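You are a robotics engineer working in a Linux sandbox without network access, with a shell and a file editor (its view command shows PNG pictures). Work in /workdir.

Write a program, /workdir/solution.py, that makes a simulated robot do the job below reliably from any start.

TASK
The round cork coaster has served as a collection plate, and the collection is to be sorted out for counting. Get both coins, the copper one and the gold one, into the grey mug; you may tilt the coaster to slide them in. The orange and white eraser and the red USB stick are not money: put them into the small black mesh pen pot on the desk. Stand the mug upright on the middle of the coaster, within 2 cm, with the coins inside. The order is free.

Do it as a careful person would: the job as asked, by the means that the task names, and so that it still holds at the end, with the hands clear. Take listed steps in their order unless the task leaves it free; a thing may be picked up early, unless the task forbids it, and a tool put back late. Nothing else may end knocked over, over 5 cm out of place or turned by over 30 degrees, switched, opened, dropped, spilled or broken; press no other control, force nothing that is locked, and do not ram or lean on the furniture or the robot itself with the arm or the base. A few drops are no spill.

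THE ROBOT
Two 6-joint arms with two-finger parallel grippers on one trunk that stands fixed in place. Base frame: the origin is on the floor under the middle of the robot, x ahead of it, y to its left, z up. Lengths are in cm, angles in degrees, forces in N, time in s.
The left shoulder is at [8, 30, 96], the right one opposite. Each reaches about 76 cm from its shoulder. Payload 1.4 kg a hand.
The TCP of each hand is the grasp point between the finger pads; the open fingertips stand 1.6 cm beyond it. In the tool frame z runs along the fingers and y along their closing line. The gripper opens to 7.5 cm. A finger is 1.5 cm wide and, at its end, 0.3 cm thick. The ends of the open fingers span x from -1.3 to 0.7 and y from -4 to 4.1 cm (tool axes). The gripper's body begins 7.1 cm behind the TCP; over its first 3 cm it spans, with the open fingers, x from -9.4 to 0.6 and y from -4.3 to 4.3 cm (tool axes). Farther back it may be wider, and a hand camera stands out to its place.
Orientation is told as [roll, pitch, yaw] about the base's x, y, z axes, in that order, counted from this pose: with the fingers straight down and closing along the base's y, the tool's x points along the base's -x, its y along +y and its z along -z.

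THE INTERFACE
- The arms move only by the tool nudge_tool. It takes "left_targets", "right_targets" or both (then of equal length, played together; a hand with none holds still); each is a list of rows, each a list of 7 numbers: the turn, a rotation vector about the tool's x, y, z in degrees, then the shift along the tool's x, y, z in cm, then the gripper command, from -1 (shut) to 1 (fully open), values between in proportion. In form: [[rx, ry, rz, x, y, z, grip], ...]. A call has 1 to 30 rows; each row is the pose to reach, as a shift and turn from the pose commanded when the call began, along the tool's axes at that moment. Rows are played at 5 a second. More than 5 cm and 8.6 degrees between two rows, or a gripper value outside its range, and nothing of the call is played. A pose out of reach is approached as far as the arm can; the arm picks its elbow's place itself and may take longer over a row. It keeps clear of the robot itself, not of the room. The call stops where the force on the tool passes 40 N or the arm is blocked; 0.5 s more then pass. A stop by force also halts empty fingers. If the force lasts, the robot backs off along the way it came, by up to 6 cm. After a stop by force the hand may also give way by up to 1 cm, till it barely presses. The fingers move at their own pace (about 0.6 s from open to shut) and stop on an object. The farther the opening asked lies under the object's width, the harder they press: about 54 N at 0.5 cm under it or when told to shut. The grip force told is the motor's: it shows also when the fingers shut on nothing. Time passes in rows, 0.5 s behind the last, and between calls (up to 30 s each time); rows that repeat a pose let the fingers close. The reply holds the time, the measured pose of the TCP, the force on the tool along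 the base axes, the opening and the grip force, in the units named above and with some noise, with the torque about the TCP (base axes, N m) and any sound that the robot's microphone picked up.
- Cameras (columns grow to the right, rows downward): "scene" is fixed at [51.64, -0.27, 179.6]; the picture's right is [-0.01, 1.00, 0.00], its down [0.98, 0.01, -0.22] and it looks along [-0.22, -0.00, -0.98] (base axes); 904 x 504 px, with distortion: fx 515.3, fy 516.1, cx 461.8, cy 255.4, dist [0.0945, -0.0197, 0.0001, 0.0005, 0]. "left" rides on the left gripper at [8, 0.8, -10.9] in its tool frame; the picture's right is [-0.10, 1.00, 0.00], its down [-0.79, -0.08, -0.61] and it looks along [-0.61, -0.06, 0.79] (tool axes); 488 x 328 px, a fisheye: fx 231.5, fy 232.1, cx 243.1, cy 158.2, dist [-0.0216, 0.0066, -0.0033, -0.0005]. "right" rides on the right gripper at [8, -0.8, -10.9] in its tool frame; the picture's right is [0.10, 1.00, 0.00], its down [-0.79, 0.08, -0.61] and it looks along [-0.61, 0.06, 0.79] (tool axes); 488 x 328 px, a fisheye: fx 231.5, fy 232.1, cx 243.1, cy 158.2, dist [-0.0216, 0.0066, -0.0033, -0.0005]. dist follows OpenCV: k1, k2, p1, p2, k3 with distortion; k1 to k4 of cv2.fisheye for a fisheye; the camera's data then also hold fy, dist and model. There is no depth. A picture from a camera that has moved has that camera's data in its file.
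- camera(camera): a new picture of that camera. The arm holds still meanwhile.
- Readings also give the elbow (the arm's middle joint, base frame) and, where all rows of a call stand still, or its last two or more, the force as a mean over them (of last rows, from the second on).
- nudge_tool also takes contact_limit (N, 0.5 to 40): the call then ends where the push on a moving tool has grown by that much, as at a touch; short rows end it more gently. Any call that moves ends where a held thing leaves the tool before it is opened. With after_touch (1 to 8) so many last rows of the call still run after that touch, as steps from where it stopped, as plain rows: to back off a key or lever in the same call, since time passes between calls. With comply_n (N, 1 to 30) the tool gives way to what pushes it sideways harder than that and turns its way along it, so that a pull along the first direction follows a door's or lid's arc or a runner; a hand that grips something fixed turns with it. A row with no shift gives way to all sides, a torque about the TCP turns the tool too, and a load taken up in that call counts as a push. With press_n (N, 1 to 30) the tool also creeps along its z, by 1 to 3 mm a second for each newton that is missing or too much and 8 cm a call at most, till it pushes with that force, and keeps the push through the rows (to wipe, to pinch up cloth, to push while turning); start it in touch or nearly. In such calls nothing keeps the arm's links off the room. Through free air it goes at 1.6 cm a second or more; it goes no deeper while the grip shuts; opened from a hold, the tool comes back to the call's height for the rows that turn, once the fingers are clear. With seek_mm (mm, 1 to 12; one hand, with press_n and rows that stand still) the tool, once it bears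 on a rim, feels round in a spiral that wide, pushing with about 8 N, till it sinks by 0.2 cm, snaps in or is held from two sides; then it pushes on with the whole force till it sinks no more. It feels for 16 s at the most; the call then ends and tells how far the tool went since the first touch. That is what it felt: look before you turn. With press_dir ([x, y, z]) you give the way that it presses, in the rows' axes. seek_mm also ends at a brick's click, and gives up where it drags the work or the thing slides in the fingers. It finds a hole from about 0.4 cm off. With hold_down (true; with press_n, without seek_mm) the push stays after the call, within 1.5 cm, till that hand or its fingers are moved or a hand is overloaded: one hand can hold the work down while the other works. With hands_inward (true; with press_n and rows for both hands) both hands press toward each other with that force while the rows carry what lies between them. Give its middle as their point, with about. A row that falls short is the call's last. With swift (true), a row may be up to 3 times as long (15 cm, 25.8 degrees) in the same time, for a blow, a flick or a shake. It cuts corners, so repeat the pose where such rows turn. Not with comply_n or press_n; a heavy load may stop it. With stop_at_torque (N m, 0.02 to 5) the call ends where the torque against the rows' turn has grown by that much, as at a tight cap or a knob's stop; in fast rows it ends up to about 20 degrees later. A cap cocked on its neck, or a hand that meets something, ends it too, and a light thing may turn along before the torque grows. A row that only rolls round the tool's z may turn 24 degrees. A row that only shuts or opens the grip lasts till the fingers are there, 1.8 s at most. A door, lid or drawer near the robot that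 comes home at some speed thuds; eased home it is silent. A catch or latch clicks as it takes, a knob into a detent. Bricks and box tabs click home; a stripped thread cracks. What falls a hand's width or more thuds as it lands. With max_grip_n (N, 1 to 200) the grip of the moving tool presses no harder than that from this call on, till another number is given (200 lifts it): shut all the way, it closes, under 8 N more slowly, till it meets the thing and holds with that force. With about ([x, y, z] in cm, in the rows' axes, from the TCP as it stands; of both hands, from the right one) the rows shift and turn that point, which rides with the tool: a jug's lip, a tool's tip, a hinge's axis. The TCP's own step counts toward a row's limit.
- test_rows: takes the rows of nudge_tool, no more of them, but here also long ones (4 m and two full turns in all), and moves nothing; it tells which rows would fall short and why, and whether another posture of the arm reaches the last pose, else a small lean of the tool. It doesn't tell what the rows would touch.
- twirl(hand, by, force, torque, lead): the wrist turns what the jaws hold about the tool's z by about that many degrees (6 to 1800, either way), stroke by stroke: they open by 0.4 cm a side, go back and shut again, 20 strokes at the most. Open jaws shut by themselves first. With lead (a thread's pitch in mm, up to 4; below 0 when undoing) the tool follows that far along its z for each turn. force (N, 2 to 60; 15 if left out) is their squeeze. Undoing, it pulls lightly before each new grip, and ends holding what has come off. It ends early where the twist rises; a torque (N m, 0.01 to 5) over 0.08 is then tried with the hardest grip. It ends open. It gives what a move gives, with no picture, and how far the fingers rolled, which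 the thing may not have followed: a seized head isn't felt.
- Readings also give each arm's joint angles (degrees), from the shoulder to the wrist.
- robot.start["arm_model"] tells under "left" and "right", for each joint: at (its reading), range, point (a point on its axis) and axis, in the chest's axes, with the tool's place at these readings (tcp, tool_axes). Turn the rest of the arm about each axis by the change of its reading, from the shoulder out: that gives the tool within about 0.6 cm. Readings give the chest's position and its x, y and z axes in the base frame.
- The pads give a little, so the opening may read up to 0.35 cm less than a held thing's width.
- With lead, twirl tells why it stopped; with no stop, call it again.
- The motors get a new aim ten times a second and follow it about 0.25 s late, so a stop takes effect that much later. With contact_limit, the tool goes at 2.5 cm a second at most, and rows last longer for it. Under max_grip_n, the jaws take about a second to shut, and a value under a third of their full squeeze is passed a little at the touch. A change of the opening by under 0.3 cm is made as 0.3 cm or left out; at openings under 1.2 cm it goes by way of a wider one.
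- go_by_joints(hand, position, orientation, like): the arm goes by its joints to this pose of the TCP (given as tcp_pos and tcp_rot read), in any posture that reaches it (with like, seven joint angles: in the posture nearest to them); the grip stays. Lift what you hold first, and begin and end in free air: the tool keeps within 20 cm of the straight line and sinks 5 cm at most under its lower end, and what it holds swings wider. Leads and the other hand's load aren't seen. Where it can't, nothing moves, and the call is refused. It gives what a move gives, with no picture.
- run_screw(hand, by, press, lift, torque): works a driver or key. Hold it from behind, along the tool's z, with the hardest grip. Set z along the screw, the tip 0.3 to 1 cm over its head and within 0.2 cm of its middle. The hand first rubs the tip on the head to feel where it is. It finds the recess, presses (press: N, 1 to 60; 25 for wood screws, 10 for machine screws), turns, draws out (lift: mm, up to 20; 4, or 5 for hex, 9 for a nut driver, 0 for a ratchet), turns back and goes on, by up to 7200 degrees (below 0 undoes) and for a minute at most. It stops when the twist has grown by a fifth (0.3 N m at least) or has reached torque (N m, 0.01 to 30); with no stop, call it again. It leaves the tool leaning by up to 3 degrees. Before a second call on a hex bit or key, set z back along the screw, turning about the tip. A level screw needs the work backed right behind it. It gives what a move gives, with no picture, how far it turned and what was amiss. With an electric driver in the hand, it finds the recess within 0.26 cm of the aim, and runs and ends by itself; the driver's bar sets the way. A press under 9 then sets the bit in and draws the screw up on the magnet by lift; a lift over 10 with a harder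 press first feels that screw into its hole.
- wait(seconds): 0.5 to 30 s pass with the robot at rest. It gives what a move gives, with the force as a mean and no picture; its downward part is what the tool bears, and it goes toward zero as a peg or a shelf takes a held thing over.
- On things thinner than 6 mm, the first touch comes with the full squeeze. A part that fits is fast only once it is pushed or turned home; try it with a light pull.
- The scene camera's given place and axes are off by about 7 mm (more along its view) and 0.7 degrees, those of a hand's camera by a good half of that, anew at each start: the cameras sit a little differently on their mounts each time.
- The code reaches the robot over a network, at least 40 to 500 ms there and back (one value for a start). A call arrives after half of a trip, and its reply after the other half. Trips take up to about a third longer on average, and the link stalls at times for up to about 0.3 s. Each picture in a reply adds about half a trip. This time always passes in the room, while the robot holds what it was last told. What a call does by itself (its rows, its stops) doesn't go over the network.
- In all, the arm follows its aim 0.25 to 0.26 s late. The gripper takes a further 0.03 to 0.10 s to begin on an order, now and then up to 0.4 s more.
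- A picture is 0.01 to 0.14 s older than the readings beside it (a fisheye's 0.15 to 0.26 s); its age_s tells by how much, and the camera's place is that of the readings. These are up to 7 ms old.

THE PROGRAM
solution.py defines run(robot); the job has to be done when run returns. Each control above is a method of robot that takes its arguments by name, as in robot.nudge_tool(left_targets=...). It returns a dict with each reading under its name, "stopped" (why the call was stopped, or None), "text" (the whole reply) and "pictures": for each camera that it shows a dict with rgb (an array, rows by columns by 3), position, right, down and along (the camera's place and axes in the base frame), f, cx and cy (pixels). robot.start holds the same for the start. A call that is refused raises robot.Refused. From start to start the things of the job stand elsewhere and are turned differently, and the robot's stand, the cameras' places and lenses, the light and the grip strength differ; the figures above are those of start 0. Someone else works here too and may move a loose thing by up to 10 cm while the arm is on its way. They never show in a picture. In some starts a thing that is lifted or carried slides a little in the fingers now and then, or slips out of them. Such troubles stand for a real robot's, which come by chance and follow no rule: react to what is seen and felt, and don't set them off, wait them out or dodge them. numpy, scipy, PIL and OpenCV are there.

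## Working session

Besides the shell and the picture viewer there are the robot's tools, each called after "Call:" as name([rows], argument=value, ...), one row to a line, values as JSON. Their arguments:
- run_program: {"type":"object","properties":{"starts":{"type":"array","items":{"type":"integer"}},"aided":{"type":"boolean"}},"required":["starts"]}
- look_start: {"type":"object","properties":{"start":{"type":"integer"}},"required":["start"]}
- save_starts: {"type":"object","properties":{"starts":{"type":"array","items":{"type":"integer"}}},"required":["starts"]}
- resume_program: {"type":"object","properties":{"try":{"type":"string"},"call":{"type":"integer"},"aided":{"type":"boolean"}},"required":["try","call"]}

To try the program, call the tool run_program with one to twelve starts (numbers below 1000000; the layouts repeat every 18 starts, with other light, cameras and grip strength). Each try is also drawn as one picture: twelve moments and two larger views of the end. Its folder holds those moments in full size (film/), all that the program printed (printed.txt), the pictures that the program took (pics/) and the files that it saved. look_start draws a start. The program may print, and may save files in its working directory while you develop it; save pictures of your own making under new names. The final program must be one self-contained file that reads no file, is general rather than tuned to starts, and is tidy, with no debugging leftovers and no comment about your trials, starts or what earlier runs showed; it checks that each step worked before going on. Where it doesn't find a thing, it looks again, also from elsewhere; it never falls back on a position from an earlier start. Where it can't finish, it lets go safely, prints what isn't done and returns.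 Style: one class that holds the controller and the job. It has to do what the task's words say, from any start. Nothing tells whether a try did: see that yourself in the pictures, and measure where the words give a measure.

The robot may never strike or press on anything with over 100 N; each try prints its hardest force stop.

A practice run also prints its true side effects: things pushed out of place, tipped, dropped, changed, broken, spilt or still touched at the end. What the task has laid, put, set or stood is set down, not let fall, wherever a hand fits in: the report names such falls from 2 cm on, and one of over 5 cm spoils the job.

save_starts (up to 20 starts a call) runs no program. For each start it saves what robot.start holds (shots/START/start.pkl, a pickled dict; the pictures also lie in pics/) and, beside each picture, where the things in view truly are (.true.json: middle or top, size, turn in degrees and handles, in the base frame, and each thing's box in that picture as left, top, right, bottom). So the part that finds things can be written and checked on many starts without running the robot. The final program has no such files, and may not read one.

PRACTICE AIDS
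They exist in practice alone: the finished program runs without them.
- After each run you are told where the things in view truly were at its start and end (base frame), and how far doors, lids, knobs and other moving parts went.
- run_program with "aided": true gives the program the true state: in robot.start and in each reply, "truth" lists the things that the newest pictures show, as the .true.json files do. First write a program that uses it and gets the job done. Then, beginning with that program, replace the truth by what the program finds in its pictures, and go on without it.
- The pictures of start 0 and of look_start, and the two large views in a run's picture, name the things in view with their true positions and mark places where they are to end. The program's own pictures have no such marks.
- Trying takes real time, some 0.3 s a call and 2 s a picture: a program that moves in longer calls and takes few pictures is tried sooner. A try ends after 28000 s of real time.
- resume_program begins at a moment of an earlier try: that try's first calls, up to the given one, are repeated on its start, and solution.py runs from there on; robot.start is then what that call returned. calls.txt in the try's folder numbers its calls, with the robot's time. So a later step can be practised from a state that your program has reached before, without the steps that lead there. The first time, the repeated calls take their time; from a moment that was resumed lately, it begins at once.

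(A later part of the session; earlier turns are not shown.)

Call:
run_program(starts=[3006,3007,3008,3009,3010,3011,3012,3013,3014,3015,3016,3017], aided=false)

```text
start 3006: the program ran to its end; ended at 320 s after 261 calls; force stops 0; side effects: none; picture: runs/036_start3006/film.png
truly, at the start (base frame, cm): coin middle [26.4, 18.8, 75.7], turned 102.0 degrees; mug middle [39.4, -7.4, 79.7], turned -45.0 degrees; coin middle [25.5, 22.7, 75.7], turned 102.0 degrees; eraser middle [58.2, -8.7, 75.6], turned -150.0 degrees; pen pot middle [58.1, -23.3, 79.9], turned -119.0 degrees; red usb stick middle [45.9, -15.6, 75.4], turned 143.0 degrees; coaster top [25.5, 20.6, 75.6], turned 102.0 degrees; buckle watch strap middle [39.2, 27.7, 75.2], turned to 0.9 degrees (shut -20.0, open 75.0); smart watch middle [43.1, 24.0, 75.5], turned 47.0 degrees; blue phone middle [29.5, 37.3, 75.4], turned 56.0 degrees; long watch strap middle [47.9, 19.6, 75.2], turned to 0.8 degrees (shut -20.0, open 75.0); pen middle [44.8, 16.5, 75.5], turned -43.0 degrees; phone charging disc middle [56.0, 42.6, 88.1], turned to -0.0 degrees (shut 0.0, open 73.0); coaster middle [25.5, 20.6, 75.3], turned 102.0 degrees; control key middle [57.0, 22.0, 77.6], slid to -0.0 (shut 0.0, open 0.4); shift key middle [59.1, 22.6, 77.6], slid to -0.0 (shut 0.0, open 0.4)
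truly, at the end (base frame, cm): mug middle [25.2, 20.0, 80.3], turned -95.0 degrees; coin middle [23.2, 21.8, 76.6], turned 30.0 degrees; eraser middle [58.0, -23.2, 76.0], turned 7.0 degrees; pen pot middle [57.7, -23.1, 79.9], turned -119.0 degrees; red usb stick middle [56.5, -23.6, 77.0], turned 82.0 degrees; buckle watch strap middle [39.2, 27.7, 75.2], turned to 0.9 degrees (shut -20.0, open 75.0); smart watch middle [43.1, 24.0, 75.5], turned 47.0 degrees; blue phone middle [29.5, 37.3, 75.4], turned 56.0 degrees; long watch strap middle [47.9, 19.6, 75.2], turned to 0.8 degrees (shut -20.0, open 75.0); pen middle [44.8, 16.5, 75.5], turned -43.0 degrees; phone charging disc middle [56.0, 42.6, 88.1], turned to -0.0 degrees (shut 0.0, open 73.0); control key middle [57.0, 22.0, 77.6], slid to -0.0 (shut 0.0, open 0.4); coaster middle [25.0, 21.5, 75.3], turned 102.0 degrees; shift key middle [59.1, 22.6, 77.6], slid to -0.0 (shut 0.0, open 0.4); caps lock key middle [60.1, 24.2, 77.7], slid to -0.0 (shut 0.0, open 0.4); system key middle [58.6, 20.2, 77.6], slid to -0.0 (shut 0.0, open 0.4)
truly, parts that move: buckle watch strap turns from -20 (shut) to 75 (open) degrees: 0.9 at the start, 0.9 to 0.9 on the way, 0.9 at the end; long watch strap turns from -20 (shut) to 75 (open) degrees: 0.8 at the start, 0.8 to 0.8 on the way, 0.8 at the end; phone charging disc turns from 0 (shut) to 73 (open) degrees: -0 at the start, -0 to -0 on the way, -0 at the end; control key slides from 0 (shut) to 4 (open) mm: -0 at the start, -0 to -0 on the way, -0 at the end; shift key slides from 0 (shut) to 4 (open) mm: -0 at the start, -0 to -0 on the way, -0 at the end; system key slides from 0 (shut) to 4 (open) mm: -0 at the start, -0 to -0 on the way, -0 at the end; earbud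 case lid turns from 0 (shut) to 105 (open) degrees: -0 at the start, -0 to -0 on the way, -0 at the end; alt key slides from 0 (shut) to 4 (open) mm: -0 at the start, -0 to -0 on the way, -0 at the end
Setback: the mug slid in the fingers.
Setback: the mug slid in the fingers.
The job is done.

start 3007: the program ran to its end; ended at 272 s after 209 calls; force stops 0; side effects: none; picture: runs/036_start3007/film.png
truly, at the start (base frame, cm): coin middle [25.3, 18.2, 75.7], turned 50.0 degrees; mug middle [43.9, 0.5, 79.7], turned -45.0 degrees; coin middle [27.8, 21.3, 75.7], turned 50.0 degrees; eraser middle [58.2, 2.1, 75.6], turned -128.0 degrees; pen pot middle [60.2, -22.7, 79.9], turned -22.0 degrees; red usb stick middle [49.4, -12.0, 75.4], turned 143.0 degrees; coaster top [26.2, 20.1, 75.6], turned 50.0 degrees; buckle watch strap middle [42.8, 31.2, 75.2], turned to 0.9 degrees (shut -20.0, open 75.0); smart watch middle [46.7, 27.6, 75.5], turned 47.0 degrees; blue phone middle [33.0, 40.8, 75.4], turned 56.0 degrees; pen middle [48.3, 20.0, 75.5], turned -43.0 degrees; long watch strap middle [51.4, 23.2, 75.2], turned to 0.8 degrees (shut -20.0, open 75.0); coaster middle [26.2, 20.1, 75.3], turned 50.0 degrees; control key middle [60.5, 25.5, 77.6], slid to -0.0 (shut 0.0, open 0.4); phone charging disc middle [59.5, 46.1, 88.1], turned to -0.0 degrees (shut 0.0, open 73.0); shift key middle [62.6, 26.1, 77.6], slid to -0.0 (shut 0.0, open 0.4)
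truly, at the end (base frame, cm): coin middle [25.6, 21.1, 76.6], turned 17.0 degrees; mug middle [26.3, 19.5, 80.3], turned -71.0 degrees; coin middle [25.9, 21.7, 76.4], turned 22.0 degrees; eraser middle [60.2, -23.2, 76.0], turned 159.0 degrees; pen pot middle [60.2, -22.7, 79.9], turned -22.0 degrees; red usb stick middle [61.2, -20.9, 75.8], turned -23.0 degrees; coaster top [26.3, 20.1, 75.6], turned 50.0 degrees; buckle watch strap middle [42.8, 31.2, 75.2], turned to 0.9 degrees (shut -20.0, open 75.0); smart watch middle [46.7, 27.6, 75.5], turned 47.0 degrees; blue phone middle [33.0, 40.8, 75.4], turned 56.0 degrees; pen middle [48.3, 20.0, 75.5], turned -43.0 degrees; long watch strap middle [51.4, 23.2, 75.2], turned to 0.8 degrees (shut -20.0, open 75.0); coaster middle [26.3, 20.1, 75.3], turned 50.0 degrees; control key middle [60.5, 25.5, 77.6], slid to -0.0 (shut 0.0, open 0.4); phone charging disc middle [59.5, 46.1, 88.1], turned to -0.0 degrees (shut 0.0, open 73.0); shift key middle [62.6, 26.1, 77.6], slid to -0.0 (shut 0.0, open 0.4)
truly, parts that move: buckle watch strap turns from -20 (shut) to 75 (open) degrees: 0.9 at the start, 0.9 to 0.9 on the way, 0.9 at the end; long watch strap turns from -20 (shut) to 75 (open) degrees: 0.8 at the start, 0.8 to 0.8 on the way, 0.8 at the end; control key slides from 0 (shut) to 4 (open) mm: -0 at the start, -0 to -0 on the way, -0 at the end; phone charging disc turns from 0 (shut) to 73 (open) degrees: -0 at the start, -0 to -0 on the way, -0 at the end; shift key slides from 0 (shut) to 4 (open) mm: -0 at the start, -0 to -0 on the way, -0 at the end; earbud case lid turns from 0 (shut) to 105 (open) degrees: -0 at the start, -0 to -0 on the way, -0 at the end; system key slides from 0 (shut) to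 4 (open) mm: -0 at the start, -0 to -0 on the way, -0 at the end; alt key slides from 0 (shut) to 4 (open) mm: -0 at the start, -0 to -0 on the way, -0 at the end
The job is done.

start 3008: the program ran to its end; ended at 308 s after 219 calls; force stops 0; side effects: none; picture: runs/036_start3008/film.png
truly, at the start (base frame, cm): coin middle [46.4, 21.2, 75.7], turned 32.0 degrees; mug middle [45.7, 1.8, 79.7], turned -90.0 degrees; coin middle [49.8, 23.3, 75.7], turned 32.0 degrees; eraser middle [58.6, -4.2, 75.6], turned 167.0 degrees; pen pot middle [50.1, -20.5, 79.9], turned 143.0 degrees; red usb stick middle [46.5, -8.5, 75.4], turned 98.0 degrees; coaster top [47.8, 22.7, 75.6], turned 32.0 degrees; coaster middle [47.8, 22.7, 75.3], turned 32.0 degrees; socket block switch middle [47.8, -55.0, 79.1], turned to 7.0 degrees (shut -7.0, open 7.0); pen middle [68.3, 15.0, 75.5], turned -88.0 degrees; paint brush middle [71.7, -21.5, 75.8], turned -99.0 degrees; mouse dock plug middle [63.4, -55.0, 80.5], turned -90.0 degrees; buckle watch strap middle [72.3, 26.8, 75.2], turned to 0.9 degrees (shut -20.0, open 75.0); smart watch middle [72.5, 21.5, 75.5], turned 2.0 degrees; mouse dock lead middle [70.3, -45.7, 76.3]; blue phone middle [72.2, 40.5, 75.4], turned 11.0 degrees
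truly, at the end (base frame, cm): coin middle [48.6, 23.2, 76.4], turned 9.0 degrees; mug middle [48.2, 21.2, 80.3], turned -99.0 degrees; coin middle [47.9, 23.1, 76.6], turned -44.0 degrees; eraser middle [50.3, -20.6, 76.0], turned 5.0 degrees; pen pot middle [50.1, -20.5, 79.9], turned 143.0 degrees; red usb stick middle [49.3, -19.9, 77.0], turned 80.0 degrees; coaster top [48.0, 22.6, 75.6], turned 32.0 degrees; coaster middle [48.0, 22.6, 75.3], turned 32.0 degrees; socket block switch middle [47.8, -55.0, 79.1], turned to 7.0 degrees (shut -7.0, open 7.0); pen middle [68.3, 15.0, 75.5], turned -88.0 degrees; paint brush middle [71.7, -21.5, 75.8], turned -99.0 degrees; buckle watch strap middle [72.3, 26.8, 75.2], turned to 0.9 degrees (shut -20.0, open 75.0); mouse dock plug middle [63.4, -55.0, 80.5], turned -90.0 degrees; smart watch middle [72.5, 21.5, 75.5], turned 2.0 degrees; blue phone middle [72.2, 40.5, 75.4], turned 11.0 degrees; mouse dock lead middle [70.3, -45.7, 76.3]
truly, parts that move: socket block switch turns from -7 (shut) to 7 (open) degrees: 7 at the start, 7 to 7 on the way, 7 at the end; buckle watch strap turns from -20 (shut) to 75 (open) degrees: 0.9 at the start, 0.9 to 0.9 on the way, 0.9 at the end; earbud case lid turns from 0 (shut) to 105 (open) degrees: -0 at the start, -0 to -0 on the way, -0 at the end; long watch strap turns from -20 (shut) to 75 (open) degrees: 0.8 at the start, 0.8 to 0.8 on the way, 0.8 at the end; alt key slides from 0 (shut) to 4 (open) mm: -0 at the start, -0 to -0 on the way, -0 at the end; control key slides from 0 (shut) to 4 (open) mm: -0 at the start, -0 to -0 on the way, -0 at the end; space bar slides from 0 (shut) to 4 (open) mm: -0 at the start, -0 to -0 on the way, -0 at the end; second alt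 key slides from 0 (shut) to 4 (open) mm: -0 at the start, -0 to -0 on the way, -0 at the end
The job is done.

start 3009: the program ran to its end; ended at 287 s after 246 calls; force stops 0; side effects: none; picture: runs/036_start3009/film.png
truly, at the start (base frame, cm): coin middle [25.4, 3.6, 75.7], turned -144.0 degrees; mug middle [41.2, -4.3, 79.7], turned -45.0 degrees; coin middle [22.1, 1.2, 75.7], turned -144.0 degrees; eraser middle [50.6, -7.1, 75.6], turned -142.0 degrees; pen pot middle [61.9, -24.1, 79.9], turned 95.0 degrees; red usb stick middle [45.9, -22.6, 75.4], turned 143.0 degrees; coaster top [24.0, 2.0, 75.6], turned -144.0 degrees; buckle watch strap middle [39.2, 20.6, 75.2], turned to 0.9 degrees (shut -20.0, open 75.0); blue phone middle [29.5, 30.2, 75.4], turned 56.0 degrees; phone charging disc middle [56.0, 35.5, 88.1], turned to -0.0 degrees (shut 0.0, open 73.0); smart watch middle [43.1, 17.0, 75.5], turned 47.0 degrees; charging stand middle [58.9, 34.6, 81.7], turned -34.0 degrees; long watch strap middle [47.9, 12.5, 75.2], turned to 0.8 degrees (shut -20.0, open 75.0); pen middle [44.8, 9.4, 75.5], turned -43.0 degrees; control key middle [57.0, 14.9, 77.6], slid to -0.0 (shut 0.0, open 0.4); caps lock key middle [60.1, 17.2, 77.7], slid to -0.0 (shut 0.0, open 0.4)
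truly, at the end (base frame, cm): coin middle [24.0, 2.2, 76.4], turned -152.0 degrees; mug middle [25.2, 0.9, 80.3], turned -47.0 degrees; coin middle [23.9, 1.4, 76.6], turned 90.0 degrees; eraser middle [61.6, -24.3, 76.0], turned 61.0 degrees; pen pot middle [61.8, -24.2, 79.9], turned 95.0 degrees; red usb stick middle [62.9, -25.8, 76.6], turned -28.0 degrees; coaster top [23.8, 1.8, 75.6], turned -144.0 degrees; buckle watch strap middle [39.2, 20.6, 75.2], turned to 0.9 degrees (shut -20.0, open 75.0); blue phone middle [29.5, 30.2, 75.4], turned 56.0 degrees; phone charging disc middle [56.0, 35.5, 88.1], turned to -0.0 degrees (shut 0.0, open 73.0); smart watch middle [43.1, 17.0, 75.5], turned 47.0 degrees; charging stand middle [58.9, 34.6, 81.7], turned -34.0 degrees; long watch strap middle [47.9, 12.5, 75.2], turned to 0.8 degrees (shut -20.0, open 75.0); pen middle [44.8, 9.4, 75.5], turned -43.0 degrees; control key middle [57.0, 14.9, 77.6], slid to -0.0 (shut 0.0, open 0.4); caps lock key middle [60.1, 17.2, 77.7], slid to -0.0 (shut 0.0, open 0.4)
truly, parts that move: buckle watch strap turns from -20 (shut) to 75 (open) degrees: 0.9 at the start, 0.9 to 0.9 on the way, 0.9 at the end; phone charging disc turns from 0 (shut) to 73 (open) degrees: -0 at the start, -0 to -0 on the way, -0 at the end; long watch strap turns from -20 (shut) to 75 (open) degrees: 0.8 at the start, 0.8 to 0.8 on the way, 0.8 at the end; control key slides from 0 (shut) to 4 (open) mm: -0 at the start, -0 to -0 on the way, -0 at the end; caps lock key slides from 0 (shut) to 4 (open) mm: -0 at the start, -0 to -0 on the way, -0 at the end; earbud case lid turns from 0 (shut) to 105 (open) degrees: -0 at the start, -0 to -0 on the way, -0 at the end; space bar slides from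 0 (shut) to 4 (open) mm: -0 at the start, -0 to -0 on the way, -0 at the end; second control key slides from 0 (shut) to 4 (open) mm: -0 at the start, -0 to -0 on the way, -0 at the end
Setback: the right hand doesn't see the pen pot.
The job is done.

start 3010: the program ran to its end; ended at 321 s after 294 calls; force stops 0; side effects: none; picture: runs/036_start3010/film.png
truly, at the start (base frame, cm): coin middle [29.8, 14.5, 75.7], turned 7.0 degrees; mug middle [44.8, 3.6, 79.7], turned -45.0 degrees; coin middle [33.7, 15.0, 75.7], turned 7.0 degrees; eraser middle [60.2, -0.8, 75.6], turned -25.0 degrees; pen pot middle [56.5, -11.7, 79.9], turned -111.0 degrees; red usb stick middle [45.9, -8.5, 75.4], turned 143.0 degrees; coaster top [31.7, 15.3, 75.6], turned 7.0 degrees; smart watch middle [43.1, 31.1, 75.5], turned 47.0 degrees; buckle watch strap middle [39.2, 34.8, 75.2], turned to 0.9 degrees (shut -20.0, open 75.0); pen middle [44.8, 23.5, 75.5], turned -43.0 degrees; long watch strap middle [47.9, 26.7, 75.2], turned to 0.8 degrees (shut -20.0, open 75.0); control key middle [57.0, 29.1, 77.6], slid to -0.0 (shut 0.0, open 0.4); coaster middle [31.7, 15.3, 75.3], turned 7.0 degrees; system key middle [58.6, 27.3, 77.6], slid to -0.0 (shut 0.0, open 0.4); blue phone middle [29.5, 44.3, 75.4], turned 56.0 degrees; shift key middle [59.1, 29.7, 77.6], slid to -0.0 (shut 0.0, open 0.4)
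truly, at the end (base frame, cm): coin middle [30.2, 16.5, 76.4], turned -36.0 degrees; mug middle [30.4, 14.5, 80.3], turned -82.0 degrees; coin middle [29.5, 17.1, 76.6], turned -60.0 degrees; eraser middle [55.1, -11.5, 78.5], turned -144.0 degrees; pen pot middle [56.5, -11.6, 79.9], turned -111.0 degrees; red usb stick middle [57.7, -10.7, 75.8], turned -118.0 degrees; coaster top [30.1, 15.6, 75.6], turned 1.0 degrees; smart watch middle [43.1, 31.1, 75.5], turned 47.0 degrees; buckle watch strap middle [39.2, 34.8, 75.2], turned to 0.9 degrees (shut -20.0, open 75.0); pen middle [44.8, 23.5, 75.5], turned -43.0 degrees; long watch strap middle [47.9, 26.7, 75.2], turned to 0.8 degrees (shut -20.0, open 75.0); control key middle [57.0, 29.1, 77.6], slid to -0.0 (shut 0.0, open 0.4); blue phone middle [29.5, 44.3, 75.4], turned 56.0 degrees; system key middle [58.6, 27.3, 77.6], slid to -0.0 (shut 0.0, open 0.4); coaster middle [30.1, 15.6, 75.3], turned 1.0 degrees; shift key middle [59.1, 29.7, 77.6], slid to -0.0 (shut 0.0, open 0.4)
truly, parts that move: buckle watch strap turns from -20 (shut) to 75 (open) degrees: 0.9 at the start, 0.9 to 0.9 on the way, 0.9 at the end; long watch strap turns from -20 (shut) to 75 (open) degrees: 0.8 at the start, 0.8 to 0.8 on the way, 0.8 at the end; control key slides from 0 (shut) to 4 (open) mm: -0 at the start, -0 to -0 on the way, -0 at the end; system key slides from 0 (shut) to 4 (open) mm: -0 at the start, -0 to -0 on the way, -0 at the end; shift key slides from 0 (shut) to 4 (open) mm: -0 at the start, -0 to -0 on the way, -0 at the end; earbud case lid turns from 0 (shut) to 105 (open) degrees: -0 at the start, -0 to -0 on the way, -0 at the end; space bar slides from 0 (shut) to 4 (open) mm: -0 at the start,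 -0 to -0 on the way, -0 at the end; alt key slides from 0 (shut) to 4 (open) mm: -0 at the start, -0 to -0 on the way, -0 at the end
The job is done.

start 3011: the program ran to its end; ended at 384 s after 262 calls; force stops 0; side effects: none; picture: runs/036_start3011/film.png
truly, at the start (base frame, cm): coin middle [28.9, 11.7, 75.7], turned -148.0 degrees; mug middle [39.1, -5.7, 79.7], turned -45.0 degrees; coin middle [25.5, 9.5, 75.7], turned -148.0 degrees; eraser middle [54.0, -1.1, 75.6], turned 173.0 degrees; pen pot middle [60.8, -20.1, 79.9], turned -69.0 degrees; red usb stick middle [45.9, -15.6, 75.4], turned 143.0 degrees; coaster top [27.4, 10.2, 75.6], turned -148.0 degrees; buckle watch strap middle [39.2, 27.7, 75.2], turned to 0.9 degrees (shut -20.0, open 75.0); smart watch middle [43.1, 24.0, 75.5], turned 47.0 degrees; blue phone middle [29.5, 37.3, 75.4], turned 56.0 degrees; long watch strap middle [47.9, 19.6, 75.2], turned to 0.8 degrees (shut -20.0, open 75.0); pen middle [44.8, 16.5, 75.5], turned -43.0 degrees; control key middle [57.0, 22.0, 77.6], slid to -0.0 (shut 0.0, open 0.4); shift key middle [59.1, 22.6, 77.6], slid to -0.0 (shut 0.0, open 0.4); caps lock key middle [60.1, 24.2, 77.7], slid to -0.0 (shut 0.0, open 0.4); system key middle [58.6, 20.2, 77.6], slid to -0.0 (shut 0.0, open 0.4)
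truly, at the end (base frame, cm): coin middle [26.3, 10.5, 76.4], turned -158.0 degrees; mug middle [27.8, 9.1, 80.3], turned -50.0 degrees; coin middle [26.6, 10.2, 76.6], turned -148.0 degrees; eraser middle [60.4, -20.5, 76.0], turned -12.0 degrees; pen pot middle [60.4, -20.0, 79.9], turned -68.0 degrees; red usb stick middle [59.6, -18.1, 76.6], turned 78.0 degrees; coaster top [26.3, 10.2, 75.6], turned -154.0 degrees; buckle watch strap middle [39.2, 27.7, 75.2], turned to 0.9 degrees (shut -20.0, open 75.0); smart watch middle [43.1, 24.0, 75.5], turned 47.0 degrees; blue phone middle [29.5, 37.3, 75.4], turned 56.0 degrees; long watch strap middle [47.9, 19.6, 75.2], turned to 0.8 degrees (shut -20.0, open 75.0); pen middle [44.8, 16.5, 75.5], turned -43.0 degrees; phone charging disc middle [56.0, 42.6, 88.1], turned to -0.0 degrees (shut 0.0, open 73.0); control key middle [57.0, 22.0, 77.6], slid to -0.0 (shut 0.0, open 0.4); shift key middle [59.1, 22.6, 77.6], slid to -0.0 (shut 0.0, open 0.4); caps lock key middle [60.1, 24.2, 77.7], slid to -0.0 (shut 0.0, open 0.4)
truly, parts that move: buckle watch strap turns from -20 (shut) to 75 (open) degrees: 0.9 at the start, 0.9 to 0.9 on the way, 0.9 at the end; long watch strap turns from -20 (shut) to 75 (open) degrees: 0.8 at the start, 0.8 to 0.8 on the way, 0.8 at the end; control key slides from 0 (shut) to 4 (open) mm: -0 at the start, -0 to -0 on the way, -0 at the end; shift key slides from 0 (shut) to 4 (open) mm: -0 at the start, -0 to -0 on the way, -0 at the end; caps lock key slides from 0 (shut) to 4 (open) mm: -0 at the start, -0 to -0 on the way, -0 at the end; system key slides from 0 (shut) to 4 (open) mm: -0 at the start, -0 to -0 on the way, -0 at the end; phone charging disc turns from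 0 (shut) to 73 (open) degrees: -0 at the start, -0 to -0 on the way, -0 at the end; earbud case lid turns from 0 (shut) to 105 (open) degrees: -0 at the start, -0 to -0 on the way, -0 at the end
The job is done.

start 3012: the program ran to its end; ended at 347 s after 227 calls; force stops 0; side effects: none; picture: runs/036_start3012/film.png
truly, at the start (base frame, cm): coin middle [23.1, 23.1, 75.7], turned -22.0 degrees; mug middle [39.0, -2.5, 79.7], turned -45.0 degrees; coin middle [26.8, 21.6, 75.7], turned -22.0 degrees; eraser middle [56.6, -7.7, 75.6], turned 60.0 degrees; pen pot middle [59.8, -20.0, 79.9], turned -61.0 degrees; red usb stick middle [45.9, -15.6, 75.4], turned 143.0 degrees; coaster top [25.2, 22.8, 75.6], turned -22.0 degrees; buckle watch strap middle [39.2, 27.7, 75.2], turned to 0.9 degrees (shut -20.0, open 75.0); smart watch middle [43.1, 24.0, 75.5], turned 47.0 degrees; blue phone middle [29.5, 37.3, 75.4], turned 56.0 degrees; long watch strap middle [47.9, 19.6, 75.2], turned to 0.8 degrees (shut -20.0, open 75.0); pen middle [44.8, 16.5, 75.5], turned -43.0 degrees; phone charging disc middle [56.0, 42.6, 88.1], turned to -0.0 degrees (shut 0.0, open 73.0); coaster middle [25.2, 22.8, 75.3], turned -22.0 degrees; control key middle [57.0, 22.0, 77.6], slid to -0.0 (shut 0.0, open 0.4); shift key middle [59.1, 22.6, 77.6], slid to -0.0 (shut 0.0, open 0.4)
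truly, at the end (base frame, cm): coin middle [25.3, 24.1, 76.6], turned 55.0 degrees; mug middle [25.9, 21.8, 80.3], turned -71.0 degrees; coin middle [25.4, 23.7, 76.4], turned -56.0 degrees; eraser middle [59.0, -20.0, 76.0], turned 90.0 degrees; pen pot middle [59.8, -20.0, 79.9], turned -61.0 degrees; red usb stick middle [60.7, -21.3, 77.2], turned 91.0 degrees; coaster top [25.2, 22.8, 75.6], turned -22.0 degrees; buckle watch strap middle [39.2, 27.7, 75.2], turned to 0.9 degrees (shut -20.0, open 75.0); smart watch middle [43.1, 24.0, 75.5], turned 47.0 degrees; blue phone middle [29.5, 37.3, 75.4], turned 56.0 degrees; long watch strap middle [47.9, 19.6, 75.2], turned to 0.8 degrees (shut -20.0, open 75.0); pen middle [44.8, 16.5, 75.5], turned -43.0 degrees; coaster middle [25.2, 22.8, 75.3], turned -22.0 degrees; control key middle [57.0, 22.0, 77.6], slid to -0.0 (shut 0.0, open 0.4); shift key middle [59.1, 22.6, 77.6], slid to -0.0 (shut 0.0, open 0.4); caps lock key middle [60.1, 24.2, 77.7], slid to -0.0 (shut 0.0, open 0.4)
truly, parts that move: buckle watch strap turns from -20 (shut) to 75 (open) degrees: 0.9 at the start, 0.9 to 0.9 on the way, 0.9 at the end; long watch strap turns from -20 (shut) to 75 (open) degrees: 0.8 at the start, 0.8 to 0.8 on the way, 0.8 at the end; phone charging disc turns from 0 (shut) to 73 (open) degrees: -0 at the start, -0 to -0 on the way, -0 at the end; control key slides from 0 (shut) to 4 (open) mm: -0 at the start, -0 to -0 on the way, -0 at the end; shift key slides from 0 (shut) to 4 (open) mm: -0 at the start, -0 to -0 on the way, -0 at the end; system key slides from 0 (shut) to 4 (open) mm: -0 at the start, -0 to -0 on the way, -0 at the end; earbud case lid turns from 0 (shut) to 105 (open) degrees: -0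 at the start, -0 to -0 on the way, -0 at the end; alt key slides from 0 (shut) to 4 (open) mm: -0 at the start, -0 to -0 on the way, -0 at the end
Setback: the right arm has no way to take the eraser.
The job is done.

start 3013: the program ran to its end; ended at 331 s after 245 calls; force stops 0; side effects: none; picture: runs/036_start3013/film.png
truly, at the start (base frame, cm): coin middle [25.1, -3.5, 75.7], turned 21.0 degrees; mug middle [38.7, 3.0, 79.7], turned -45.0 degrees; coin middle [28.8, -2.1, 75.7], turned 21.0 degrees; eraser middle [58.2, -12.2, 75.6], turned -2.0 degrees; pen pot middle [59.3, -28.9, 79.9], turned -12.0 degrees; red usb stick middle [45.9, -22.6, 75.4], turned 143.0 degrees; coaster top [26.8, -2.3, 75.6], turned 21.0 degrees; buckle watch strap middle [39.2, 20.6, 75.2], turned to 0.9 degrees (shut -20.0, open 75.0); blue phone middle [29.5, 30.2, 75.4], turned 56.0 degrees; phone charging disc middle [56.0, 35.5, 88.1], turned to -0.0 degrees (shut 0.0, open 73.0); smart watch middle [43.1, 17.0, 75.5], turned 47.0 degrees; charging stand middle [58.9, 34.6, 81.7], turned -34.0 degrees; long watch strap middle [47.9, 12.5, 75.2], turned to 0.8 degrees (shut -20.0, open 75.0); pen middle [44.8, 9.4, 75.5], turned -43.0 degrees; control key middle [57.0, 14.9, 77.6], slid to -0.0 (shut 0.0, open 0.4); caps lock key middle [60.1, 17.2, 77.7], slid to -0.0 (shut 0.0, open 0.4)
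truly, at the end (base frame, cm): coin middle [26.8, -1.7, 76.4], turned -6.0 degrees; mug middle [27.5, -3.5, 80.3], turned -72.0 degrees; coin middle [27.9, -0.8, 76.6], turned -92.0 degrees; eraser middle [59.0, -28.8, 76.0], turned -114.0 degrees; pen pot middle [59.1, -29.1, 79.9], turned -13.0 degrees; red usb stick middle [61.0, -29.4, 76.5], turned 156.0 degrees; coaster top [27.5, -2.9, 75.6], turned 20.0 degrees; buckle watch strap middle [39.2, 20.6, 75.2], turned to 0.9 degrees (shut -20.0, open 75.0); blue phone middle [29.5, 30.2, 75.4], turned 56.0 degrees; phone charging disc middle [56.0, 35.5, 88.1], turned to -0.0 degrees (shut 0.0, open 73.0); smart watch middle [43.1, 17.0, 75.5], turned 47.0 degrees; charging stand middle [58.9, 34.6, 81.7], turned -34.0 degrees; long watch strap middle [47.9, 12.5, 75.2], turned to 0.8 degrees (shut -20.0, open 75.0); pen middle [44.8, 9.4, 75.5], turned -43.0 degrees; control key middle [57.0, 14.9, 77.6], slid to -0.0 (shut 0.0, open 0.4); caps lock key middle [60.1, 17.2, 77.7], slid to -0.0 (shut 0.0, open 0.4)
truly, parts that move: buckle watch strap turns from -20 (shut) to 75 (open) degrees: 0.9 at the start, 0.9 to 0.9 on the way, 0.9 at the end; phone charging disc turns from 0 (shut) to 73 (open) degrees: -0 at the start, -0 to -0 on the way, -0 at the end; long watch strap turns from -20 (shut) to 75 (open) degrees: 0.8 at the start, 0.8 to 0.8 on the way, 0.8 at the end; control key slides from 0 (shut) to 4 (open) mm: -0 at the start, -0 to -0 on the way, -0 at the end; caps lock key slides from 0 (shut) to 4 (open) mm: -0 at the start, -0 to -0 on the way, -0 at the end; earbud case lid turns from 0 (shut) to 105 (open) degrees: -0 at the start, -0 to -0 on the way, -0 at the end; system key slides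 from 0 (shut) to 4 (open) mm: -0 at the start, -0 to -0 on the way, -0 at the end; shift key slides from 0 (shut) to 4 (open) mm: -0 at the start, -0 to -0 on the way, -0 at the end
Setback: the right hand doesn't see the pen pot.
The job is done.

start 3014: the program ran to its end; ended at 295 s after 241 calls; force stops 0; side effects: none; picture: runs/036_start3014/film.png
truly, at the start (base frame, cm): coin middle [33.9, 0.1, 75.7], turned 8.0 degrees; mug middle [46.5, -8.5, 79.7], turned -45.0 degrees; coin middle [37.8, 0.6, 75.7], turned 8.0 degrees; eraser middle [60.7, -7.1, 75.6], turned 46.0 degrees; pen pot middle [61.9, -30.1, 79.9], turned -97.0 degrees; red usb stick middle [49.4, -19.1, 75.4], turned 143.0 degrees; coaster top [35.8, 0.8, 75.6], turned 8.0 degrees; buckle watch strap middle [42.8, 24.1, 75.2], turned to 0.9 degrees (shut -20.0, open 75.0); blue phone middle [33.0, 33.7, 75.4], turned 56.0 degrees; smart watch middle [46.7, 20.5, 75.5], turned 47.0 degrees; long watch strap middle [51.4, 16.1, 75.2], turned to 0.8 degrees (shut -20.0, open 75.0); pen middle [48.3, 12.9, 75.5], turned -43.0 degrees; control key middle [60.5, 18.5, 77.6], slid to -0.0 (shut 0.0, open 0.4); charging stand middle [62.4, 38.2, 81.7], turned -34.0 degrees; shift key middle [62.6, 19.1, 77.6], slid to -0.0 (shut 0.0, open 0.4); caps lock key middle [63.7, 20.7, 77.7], slid to -0.0 (shut 0.0, open 0.4)
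truly, at the end (base frame, cm): coin middle [34.2, -0.1, 76.4], turned -109.0 degrees; mug middle [36.8, -0.3, 80.3], turned -49.0 degrees; coin middle [35.8, 0.7, 76.5], turned -20.0 degrees; eraser middle [61.5, -30.0, 76.0], turned -57.0 degrees; pen pot middle [61.9, -30.1, 79.9], turned -97.0 degrees; red usb stick middle [62.5, -31.1, 77.0], turned -10.0 degrees; coaster top [35.9, 1.1, 75.6], turned 10.0 degrees; buckle watch strap middle [42.8, 24.1, 75.2], turned to 0.9 degrees (shut -20.0, open 75.0); blue phone middle [33.0, 33.7, 75.4], turned 56.0 degrees; smart watch middle [46.7, 20.5, 75.5], turned 47.0 degrees; phone charging disc middle [59.5, 39.0, 88.1], turned to -0.0 degrees (shut 0.0, open 73.0); long watch strap middle [51.4, 16.1, 75.2], turned to 0.8 degrees (shut -20.0, open 75.0); pen middle [48.3, 12.9, 75.5], turned -43.0 degrees; control key middle [60.5, 18.5, 77.6], slid to -0.0 (shut 0.0, open 0.4); charging stand middle [62.4, 38.2, 81.7], turned -34.0 degrees; shift key middle [62.6, 19.1, 77.6], slid to -0.0 (shut 0.0, open 0.4)
truly, parts that move: buckle watch strap turns from -20 (shut) to 75 (open) degrees: 0.9 at the start, 0.9 to 0.9 on the way, 0.9 at the end; long watch strap turns from -20 (shut) to 75 (open) degrees: 0.8 at the start, 0.8 to 0.8 on the way, 0.8 at the end; control key slides from 0 (shut) to 4 (open) mm: -0 at the start, -0 to -0 on the way, -0 at the end; shift key slides from 0 (shut) to 4 (open) mm: -0 at the start, -0 to -0 on the way, -0 at the end; caps lock key slides from 0 (shut) to 4 (open) mm: -0 at the start, -0 to -0 on the way, -0 at the end; phone charging disc turns from 0 (shut) to 73 (open) degrees: -0 at the start, -0 to -0 on the way, -0 at the end; earbud case lid turns from 0 (shut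) to 105 (open) degrees: -0 at the start, -0 to -0 on the way, -0 at the end; alt key slides from 0 (shut) to 4 (open) mm: -0 at the start, -0 to -0 on the way, -0 at the end
The job is done.

start 3015: the program ran to its end; ended at 359 s after 264 calls; force stops 0; side effects: none; picture: runs/036_start3015/film.png
truly, at the start (base frame, cm): coin middle [22.0, -7.5, 75.7], turned -1.0 degrees; mug middle [35.4, -28.2, 79.7], turned -90.0 degrees; coin middle [26.0, -7.5, 75.7], turned -1.0 degrees; eraser middle [38.1, -58.9, 75.6], turned -88.0 degrees; pen pot middle [30.9, -50.2, 79.9], turned -92.0 degrees; red usb stick middle [21.5, -48.5, 75.4], turned 98.0 degrees; coaster top [24.0, -7.0, 75.6], turned -1.0 degrees; desk lamp middle [39.6, 39.2, 95.5], turned 85.0 degrees; pen middle [43.3, -25.0, 75.5], turned -88.0 degrees; earbud case lid middle [45.5, -40.0, 77.1], turned to -0.0 degrees (shut 0.0, open 105.0); long watch strap middle [47.7, -25.0, 75.2], turned to 0.8 degrees (shut -20.0, open 75.0); earbud case middle [45.5, -40.0, 75.8], turned -98.0 degrees; desk lamp switch middle [33.5, 44.0, 77.2], slid to -0.0 (shut 0.0, open 0.2); smart watch middle [47.5, -18.5, 75.5], turned 2.0 degrees; control key middle [55.9, -29.8, 77.6], slid to -0.0 (shut 0.0, open 0.4); system key middle [55.8, -32.1, 77.6], slid to -0.0 (shut 0.0, open 0.4)
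truly, at the end (base frame, cm): coin middle [24.4, -7.1, 76.6], turned 6.0 degrees; mug middle [24.5, -8.6, 80.3], turned -78.0 degrees; eraser middle [30.6, -49.8, 76.5], turned 85.0 degrees; pen pot middle [30.8, -49.9, 79.9], turned -92.0 degrees; red usb stick middle [29.1, -50.3, 77.3], turned 174.0 degrees; coaster top [24.2, -7.1, 75.6], turned -3.0 degrees; desk lamp middle [39.6, 39.2, 95.5], turned 85.0 degrees; pen middle [43.3, -25.0, 75.5], turned -88.0 degrees; earbud case lid middle [45.5, -40.0, 77.1], turned to -0.0 degrees (shut 0.0, open 105.0); long watch strap middle [47.7, -25.0, 75.2], turned to 0.8 degrees (shut -20.0, open 75.0); earbud case middle [45.5, -40.0, 75.8], turned -98.0 degrees; smart watch middle [47.5, -18.5, 75.5], turned 2.0 degrees; control key middle [55.9, -29.8, 77.6], slid to -0.0 (shut 0.0, open 0.4); system key middle [55.8, -32.1, 77.6], slid to -0.0 (shut 0.0, open 0.4); alt key middle [55.7, -34.5, 77.6], slid to -0.0 (shut 0.0, open 0.4); shift key middle [57.7, -30.8, 77.6], slid to -0.0 (shut 0.0, open 0.4)
truly, parts that move: earbud case lid turns from 0 (shut) to 105 (open) degrees: -0 at the start, -0 to -0 on the way, -0 at the end; long watch strap turns from -20 (shut) to 75 (open) degrees: 0.8 at the start, 0.8 to 0.8 on the way, 0.8 at the end; desk lamp switch slides from 0 (shut) to 2 (open) mm: -0 at the start, -0 to -0 on the way, -0 at the end; control key slides from 0 (shut) to 4 (open) mm: -0 at the start, -0 to -0 on the way, -0 at the end; system key slides from 0 (shut) to 4 (open) mm: -0 at the start, -0 to -0 on the way, -0 at the end; buckle watch strap turns from -20 (shut) to 75 (open) degrees: 0.9 at the start, 0.9 to 0.9 on the way, 0.9 at the end; alt key slides from 0 (shut) to 4 (open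) mm: -0 at the start, -0 to -0 on the way, -0 at the end; shift key slides from 0 (shut) to 4 (open) mm: -0 at the start, -0 to -0 on the way, -0 at the end
Setback: the mug has slid down in the fingers.
The job is done.

start 3016: the program ran to its end; ended at 280 s after 241 calls; force stops 0; side effects: none; picture: runs/036_start3016/film.png
truly, at the start (base frame, cm): coin middle [26.6, 14.0, 75.7], turned 6.0 degrees; mug middle [43.3, -1.4, 79.7], turned -45.0 degrees; coin middle [30.6, 14.4, 75.7], turned 6.0 degrees; eraser middle [60.3, -3.6, 75.6], turned 135.0 degrees; pen pot middle [53.2, -21.8, 79.9], turned 125.0 degrees; red usb stick middle [45.9, -15.6, 75.4], turned 143.0 degrees; coaster top [28.6, 14.7, 75.6], turned 6.0 degrees; buckle watch strap middle [39.2, 27.7, 75.2], turned to 0.9 degrees (shut -20.0, open 75.0); smart watch middle [43.1, 24.0, 75.5], turned 47.0 degrees; blue phone middle [29.5, 37.3, 75.4], turned 56.0 degrees; long watch strap middle [47.9, 19.6, 75.2], turned to 0.8 degrees (shut -20.0, open 75.0); pen middle [44.8, 16.5, 75.5], turned -43.0 degrees; phone charging disc middle [56.0, 42.6, 88.1], turned to -0.0 degrees (shut 0.0, open 73.0); control key middle [57.0, 22.0, 77.6], slid to -0.0 (shut 0.0, open 0.4); coaster middle [28.6, 14.7, 75.3], turned 6.0 degrees; shift key middle [59.1, 22.6, 77.6], slid to -0.0 (shut 0.0, open 0.4)
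truly, at the end (base frame, cm): coin middle [26.3, 15.8, 76.6], turned 113.0 degrees; mug middle [29.2, 13.6, 80.3], turned -48.0 degrees; coin middle [27.6, 15.3, 76.4], turned 1.0 degrees; eraser middle [53.6, -22.3, 76.0], turned -68.0 degrees; pen pot middle [53.4, -22.1, 79.9], turned 126.0 degrees; red usb stick middle [53.2, -21.0, 77.0], turned -88.0 degrees; coaster top [28.5, 14.5, 75.6], turned 5.0 degrees; buckle watch strap middle [39.2, 27.7, 75.2], turned to 0.9 degrees (shut -20.0, open 75.0); smart watch middle [43.1, 24.0, 75.5], turned 47.0 degrees; blue phone middle [29.5, 37.3, 75.4], turned 56.0 degrees; long watch strap middle [47.9, 19.6, 75.2], turned to 0.8 degrees (shut -20.0, open 75.0); pen middle [44.8, 16.5, 75.5], turned -43.0 degrees; phone charging disc middle [56.0, 42.6, 88.1], turned to -0.0 degrees (shut 0.0, open 73.0); control key middle [57.0, 22.0, 77.6], slid to -0.0 (shut 0.0, open 0.4); coaster middle [28.5, 14.5, 75.3], turned 5.0 degrees; shift key middle [59.1, 22.6, 77.6], slid to -0.0 (shut 0.0, open 0.4)
truly, parts that move: buckle watch strap turns from -20 (shut) to 75 (open) degrees: 0.9 at the start, 0.9 to 0.9 on the way, 0.9 at the end; long watch strap turns from -20 (shut) to 75 (open) degrees: 0.8 at the start, 0.8 to 0.8 on the way, 0.8 at the end; phone charging disc turns from 0 (shut) to 73 (open) degrees: -0 at the start, -0 to -0 on the way, -0 at the end; control key slides from 0 (shut) to 4 (open) mm: -0 at the start, -0 to -0 on the way, -0 at the end; shift key slides from 0 (shut) to 4 (open) mm: -0 at the start, -0 to -0 on the way, -0 at the end; earbud case lid turns from 0 (shut) to 105 (open) degrees: -0 at the start, -0 to -0 on the way, -0 at the end; alt key slides from 0 (shut) to 4 (open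) mm: -0 at the start, -0 to -0 on the way, -0 at the end; system key slides from 0 (shut) to 4 (open) mm: -0 at the start, -0 to -0 on the way, -0 at the end
The job is done.

start 3017: the program ran to its end; ended at 367 s after 241 calls; force stops 0; side effects: none; picture: runs/036_start3017/film.png
truly, at the start (base frame, cm): coin middle [25.2, 25.8, 75.7], turned -124.0 degrees; mug middle [37.8, 7.1, 79.7], turned -45.0 degrees; coin middle [23.0, 22.4, 75.7], turned -124.0 degrees; eraser middle [52.7, 2.5, 75.6], turned 159.0 degrees; pen pot middle [56.7, -11.3, 79.9], turned 162.0 degrees; red usb stick middle [42.4, -12.0, 75.4], turned 143.0 degrees; coaster top [24.5, 23.8, 75.6], turned -124.0 degrees; smart watch middle [39.6, 27.6, 75.5], turned 47.0 degrees; buckle watch strap middle [35.7, 31.2, 75.2], turned to 0.9 degrees (shut -20.0, open 75.0); long watch strap middle [44.3, 23.2, 75.2], turned to 0.8 degrees (shut -20.0, open 75.0); pen middle [41.2, 20.0, 75.5], turned -43.0 degrees; control key middle [53.5, 25.5, 77.6], slid to -0.0 (shut 0.0, open 0.4); shift key middle [55.5, 26.1, 77.6], slid to -0.0 (shut 0.0, open 0.4); system key middle [55.1, 23.8, 77.6], slid to -0.0 (shut 0.0, open 0.4); caps lock key middle [56.6, 27.8, 77.7], slid to -0.0 (shut 0.0, open 0.4); phone charging disc middle [52.4, 46.1, 88.1], turned to -0.0 degrees (shut 0.0, open 73.0)
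truly, at the end (base frame, cm): coin middle [23.1, 23.9, 76.4], turned -175.0 degrees; mug middle [24.4, 23.1, 80.3], turned -63.0 degrees; coin middle [22.3, 24.1, 76.6], turned 78.0 degrees; eraser middle [56.5, -11.8, 76.0], turned 3.0 degrees; pen pot middle [56.4, -11.1, 79.9], turned 163.0 degrees; red usb stick middle [55.2, -9.8, 76.6], turned -87.0 degrees; coaster top [23.9, 23.6, 75.6], turned -125.0 degrees; smart watch middle [39.6, 27.6, 75.5], turned 47.0 degrees; buckle watch strap middle [35.7, 31.2, 75.2], turned to 0.9 degrees (shut -20.0, open 75.0); long watch strap middle [44.3, 23.2, 75.2], turned to 0.8 degrees (shut -20.0, open 75.0); pen middle [41.2, 20.0, 75.5], turned -43.0 degrees; control key middle [53.5, 25.5, 77.6], slid to -0.0 (shut 0.0, open 0.4); shift key middle [55.5, 26.1, 77.6], slid to -0.0 (shut 0.0, open 0.4); system key middle [55.1, 23.8, 77.6], slid to -0.0 (shut 0.0, open 0.4); caps lock key middle [56.6, 27.8, 77.7], slid to -0.0 (shut 0.0, open 0.4); phone charging disc middle [52.4, 46.1, 88.1], turned to -0.0 degrees (shut 0.0, open 73.0)
truly, parts that move: buckle watch strap turns from -20 (shut) to 75 (open) degrees: 0.9 at the start, 0.9 to 0.9 on the way, 0.9 at the end; long watch strap turns from -20 (shut) to 75 (open) degrees: 0.8 at the start, 0.8 to 0.8 on the way, 0.8 at the end; control key slides from 0 (shut) to 4 (open) mm: -0 at the start, -0 to -0 on the way, -0 at the end; shift key slides from 0 (shut) to 4 (open) mm: -0 at the start, -0 to -0 on the way, -0 at the end; system key slides from 0 (shut) to 4 (open) mm: -0 at the start, -0 to -0 on the way, -0 at the end; caps lock key slides from 0 (shut) to 4 (open) mm: -0 at the start, -0 to -0 on the way, -0 at the end; phone charging disc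 turns from 0 (shut) to 73 (open) degrees: -0 at the start, -0 to -0 on the way, -0 at the end; earbud case lid turns from 0 (shut) to 105 (open) degrees: -0 at the start, -0 to -0 on the way, -0 at the end
Setback: the mug can't be carried straight there.
The job is done.
```

```bash
cd /workdir && md5sum solution.py dev/final_036.py && wc -l solution.py && grep -n -i -E "debug|open\(|pickle|truth|\.save\(|imwrite|imread" solution.py; ls runs | grep '^036' ; ls runs/036_start3006; for s in 3006 3010 3015 3017; do echo "== $s"; cat runs/036_start$s/printed.txt; done
```

```text
5043467f56b18fa08428f4dd72a273a7  solution.py
5043467f56b18fa08428f4dd72a273a7  dev/final_036.py
1599 solution.py
036_start3006
036_start3007
036_start3008
036_start3009
036_start3010
036_start3011
036_start3012
036_start3013
036_start3014
036_start3015
036_start3016
036_start3017
calls.txt
film
film.png
pics
printed.txt
solution.py
== 3006
Setback: the mug slid in the fingers.
Setback: the mug slid in the fingers.
The job is done.
== 3010
The job is done.
== 3015
Setback: the mug has slid down in the fingers.
The job is done.
== 3017
Setback: the mug can't be carried straight there.
The job is done.
```

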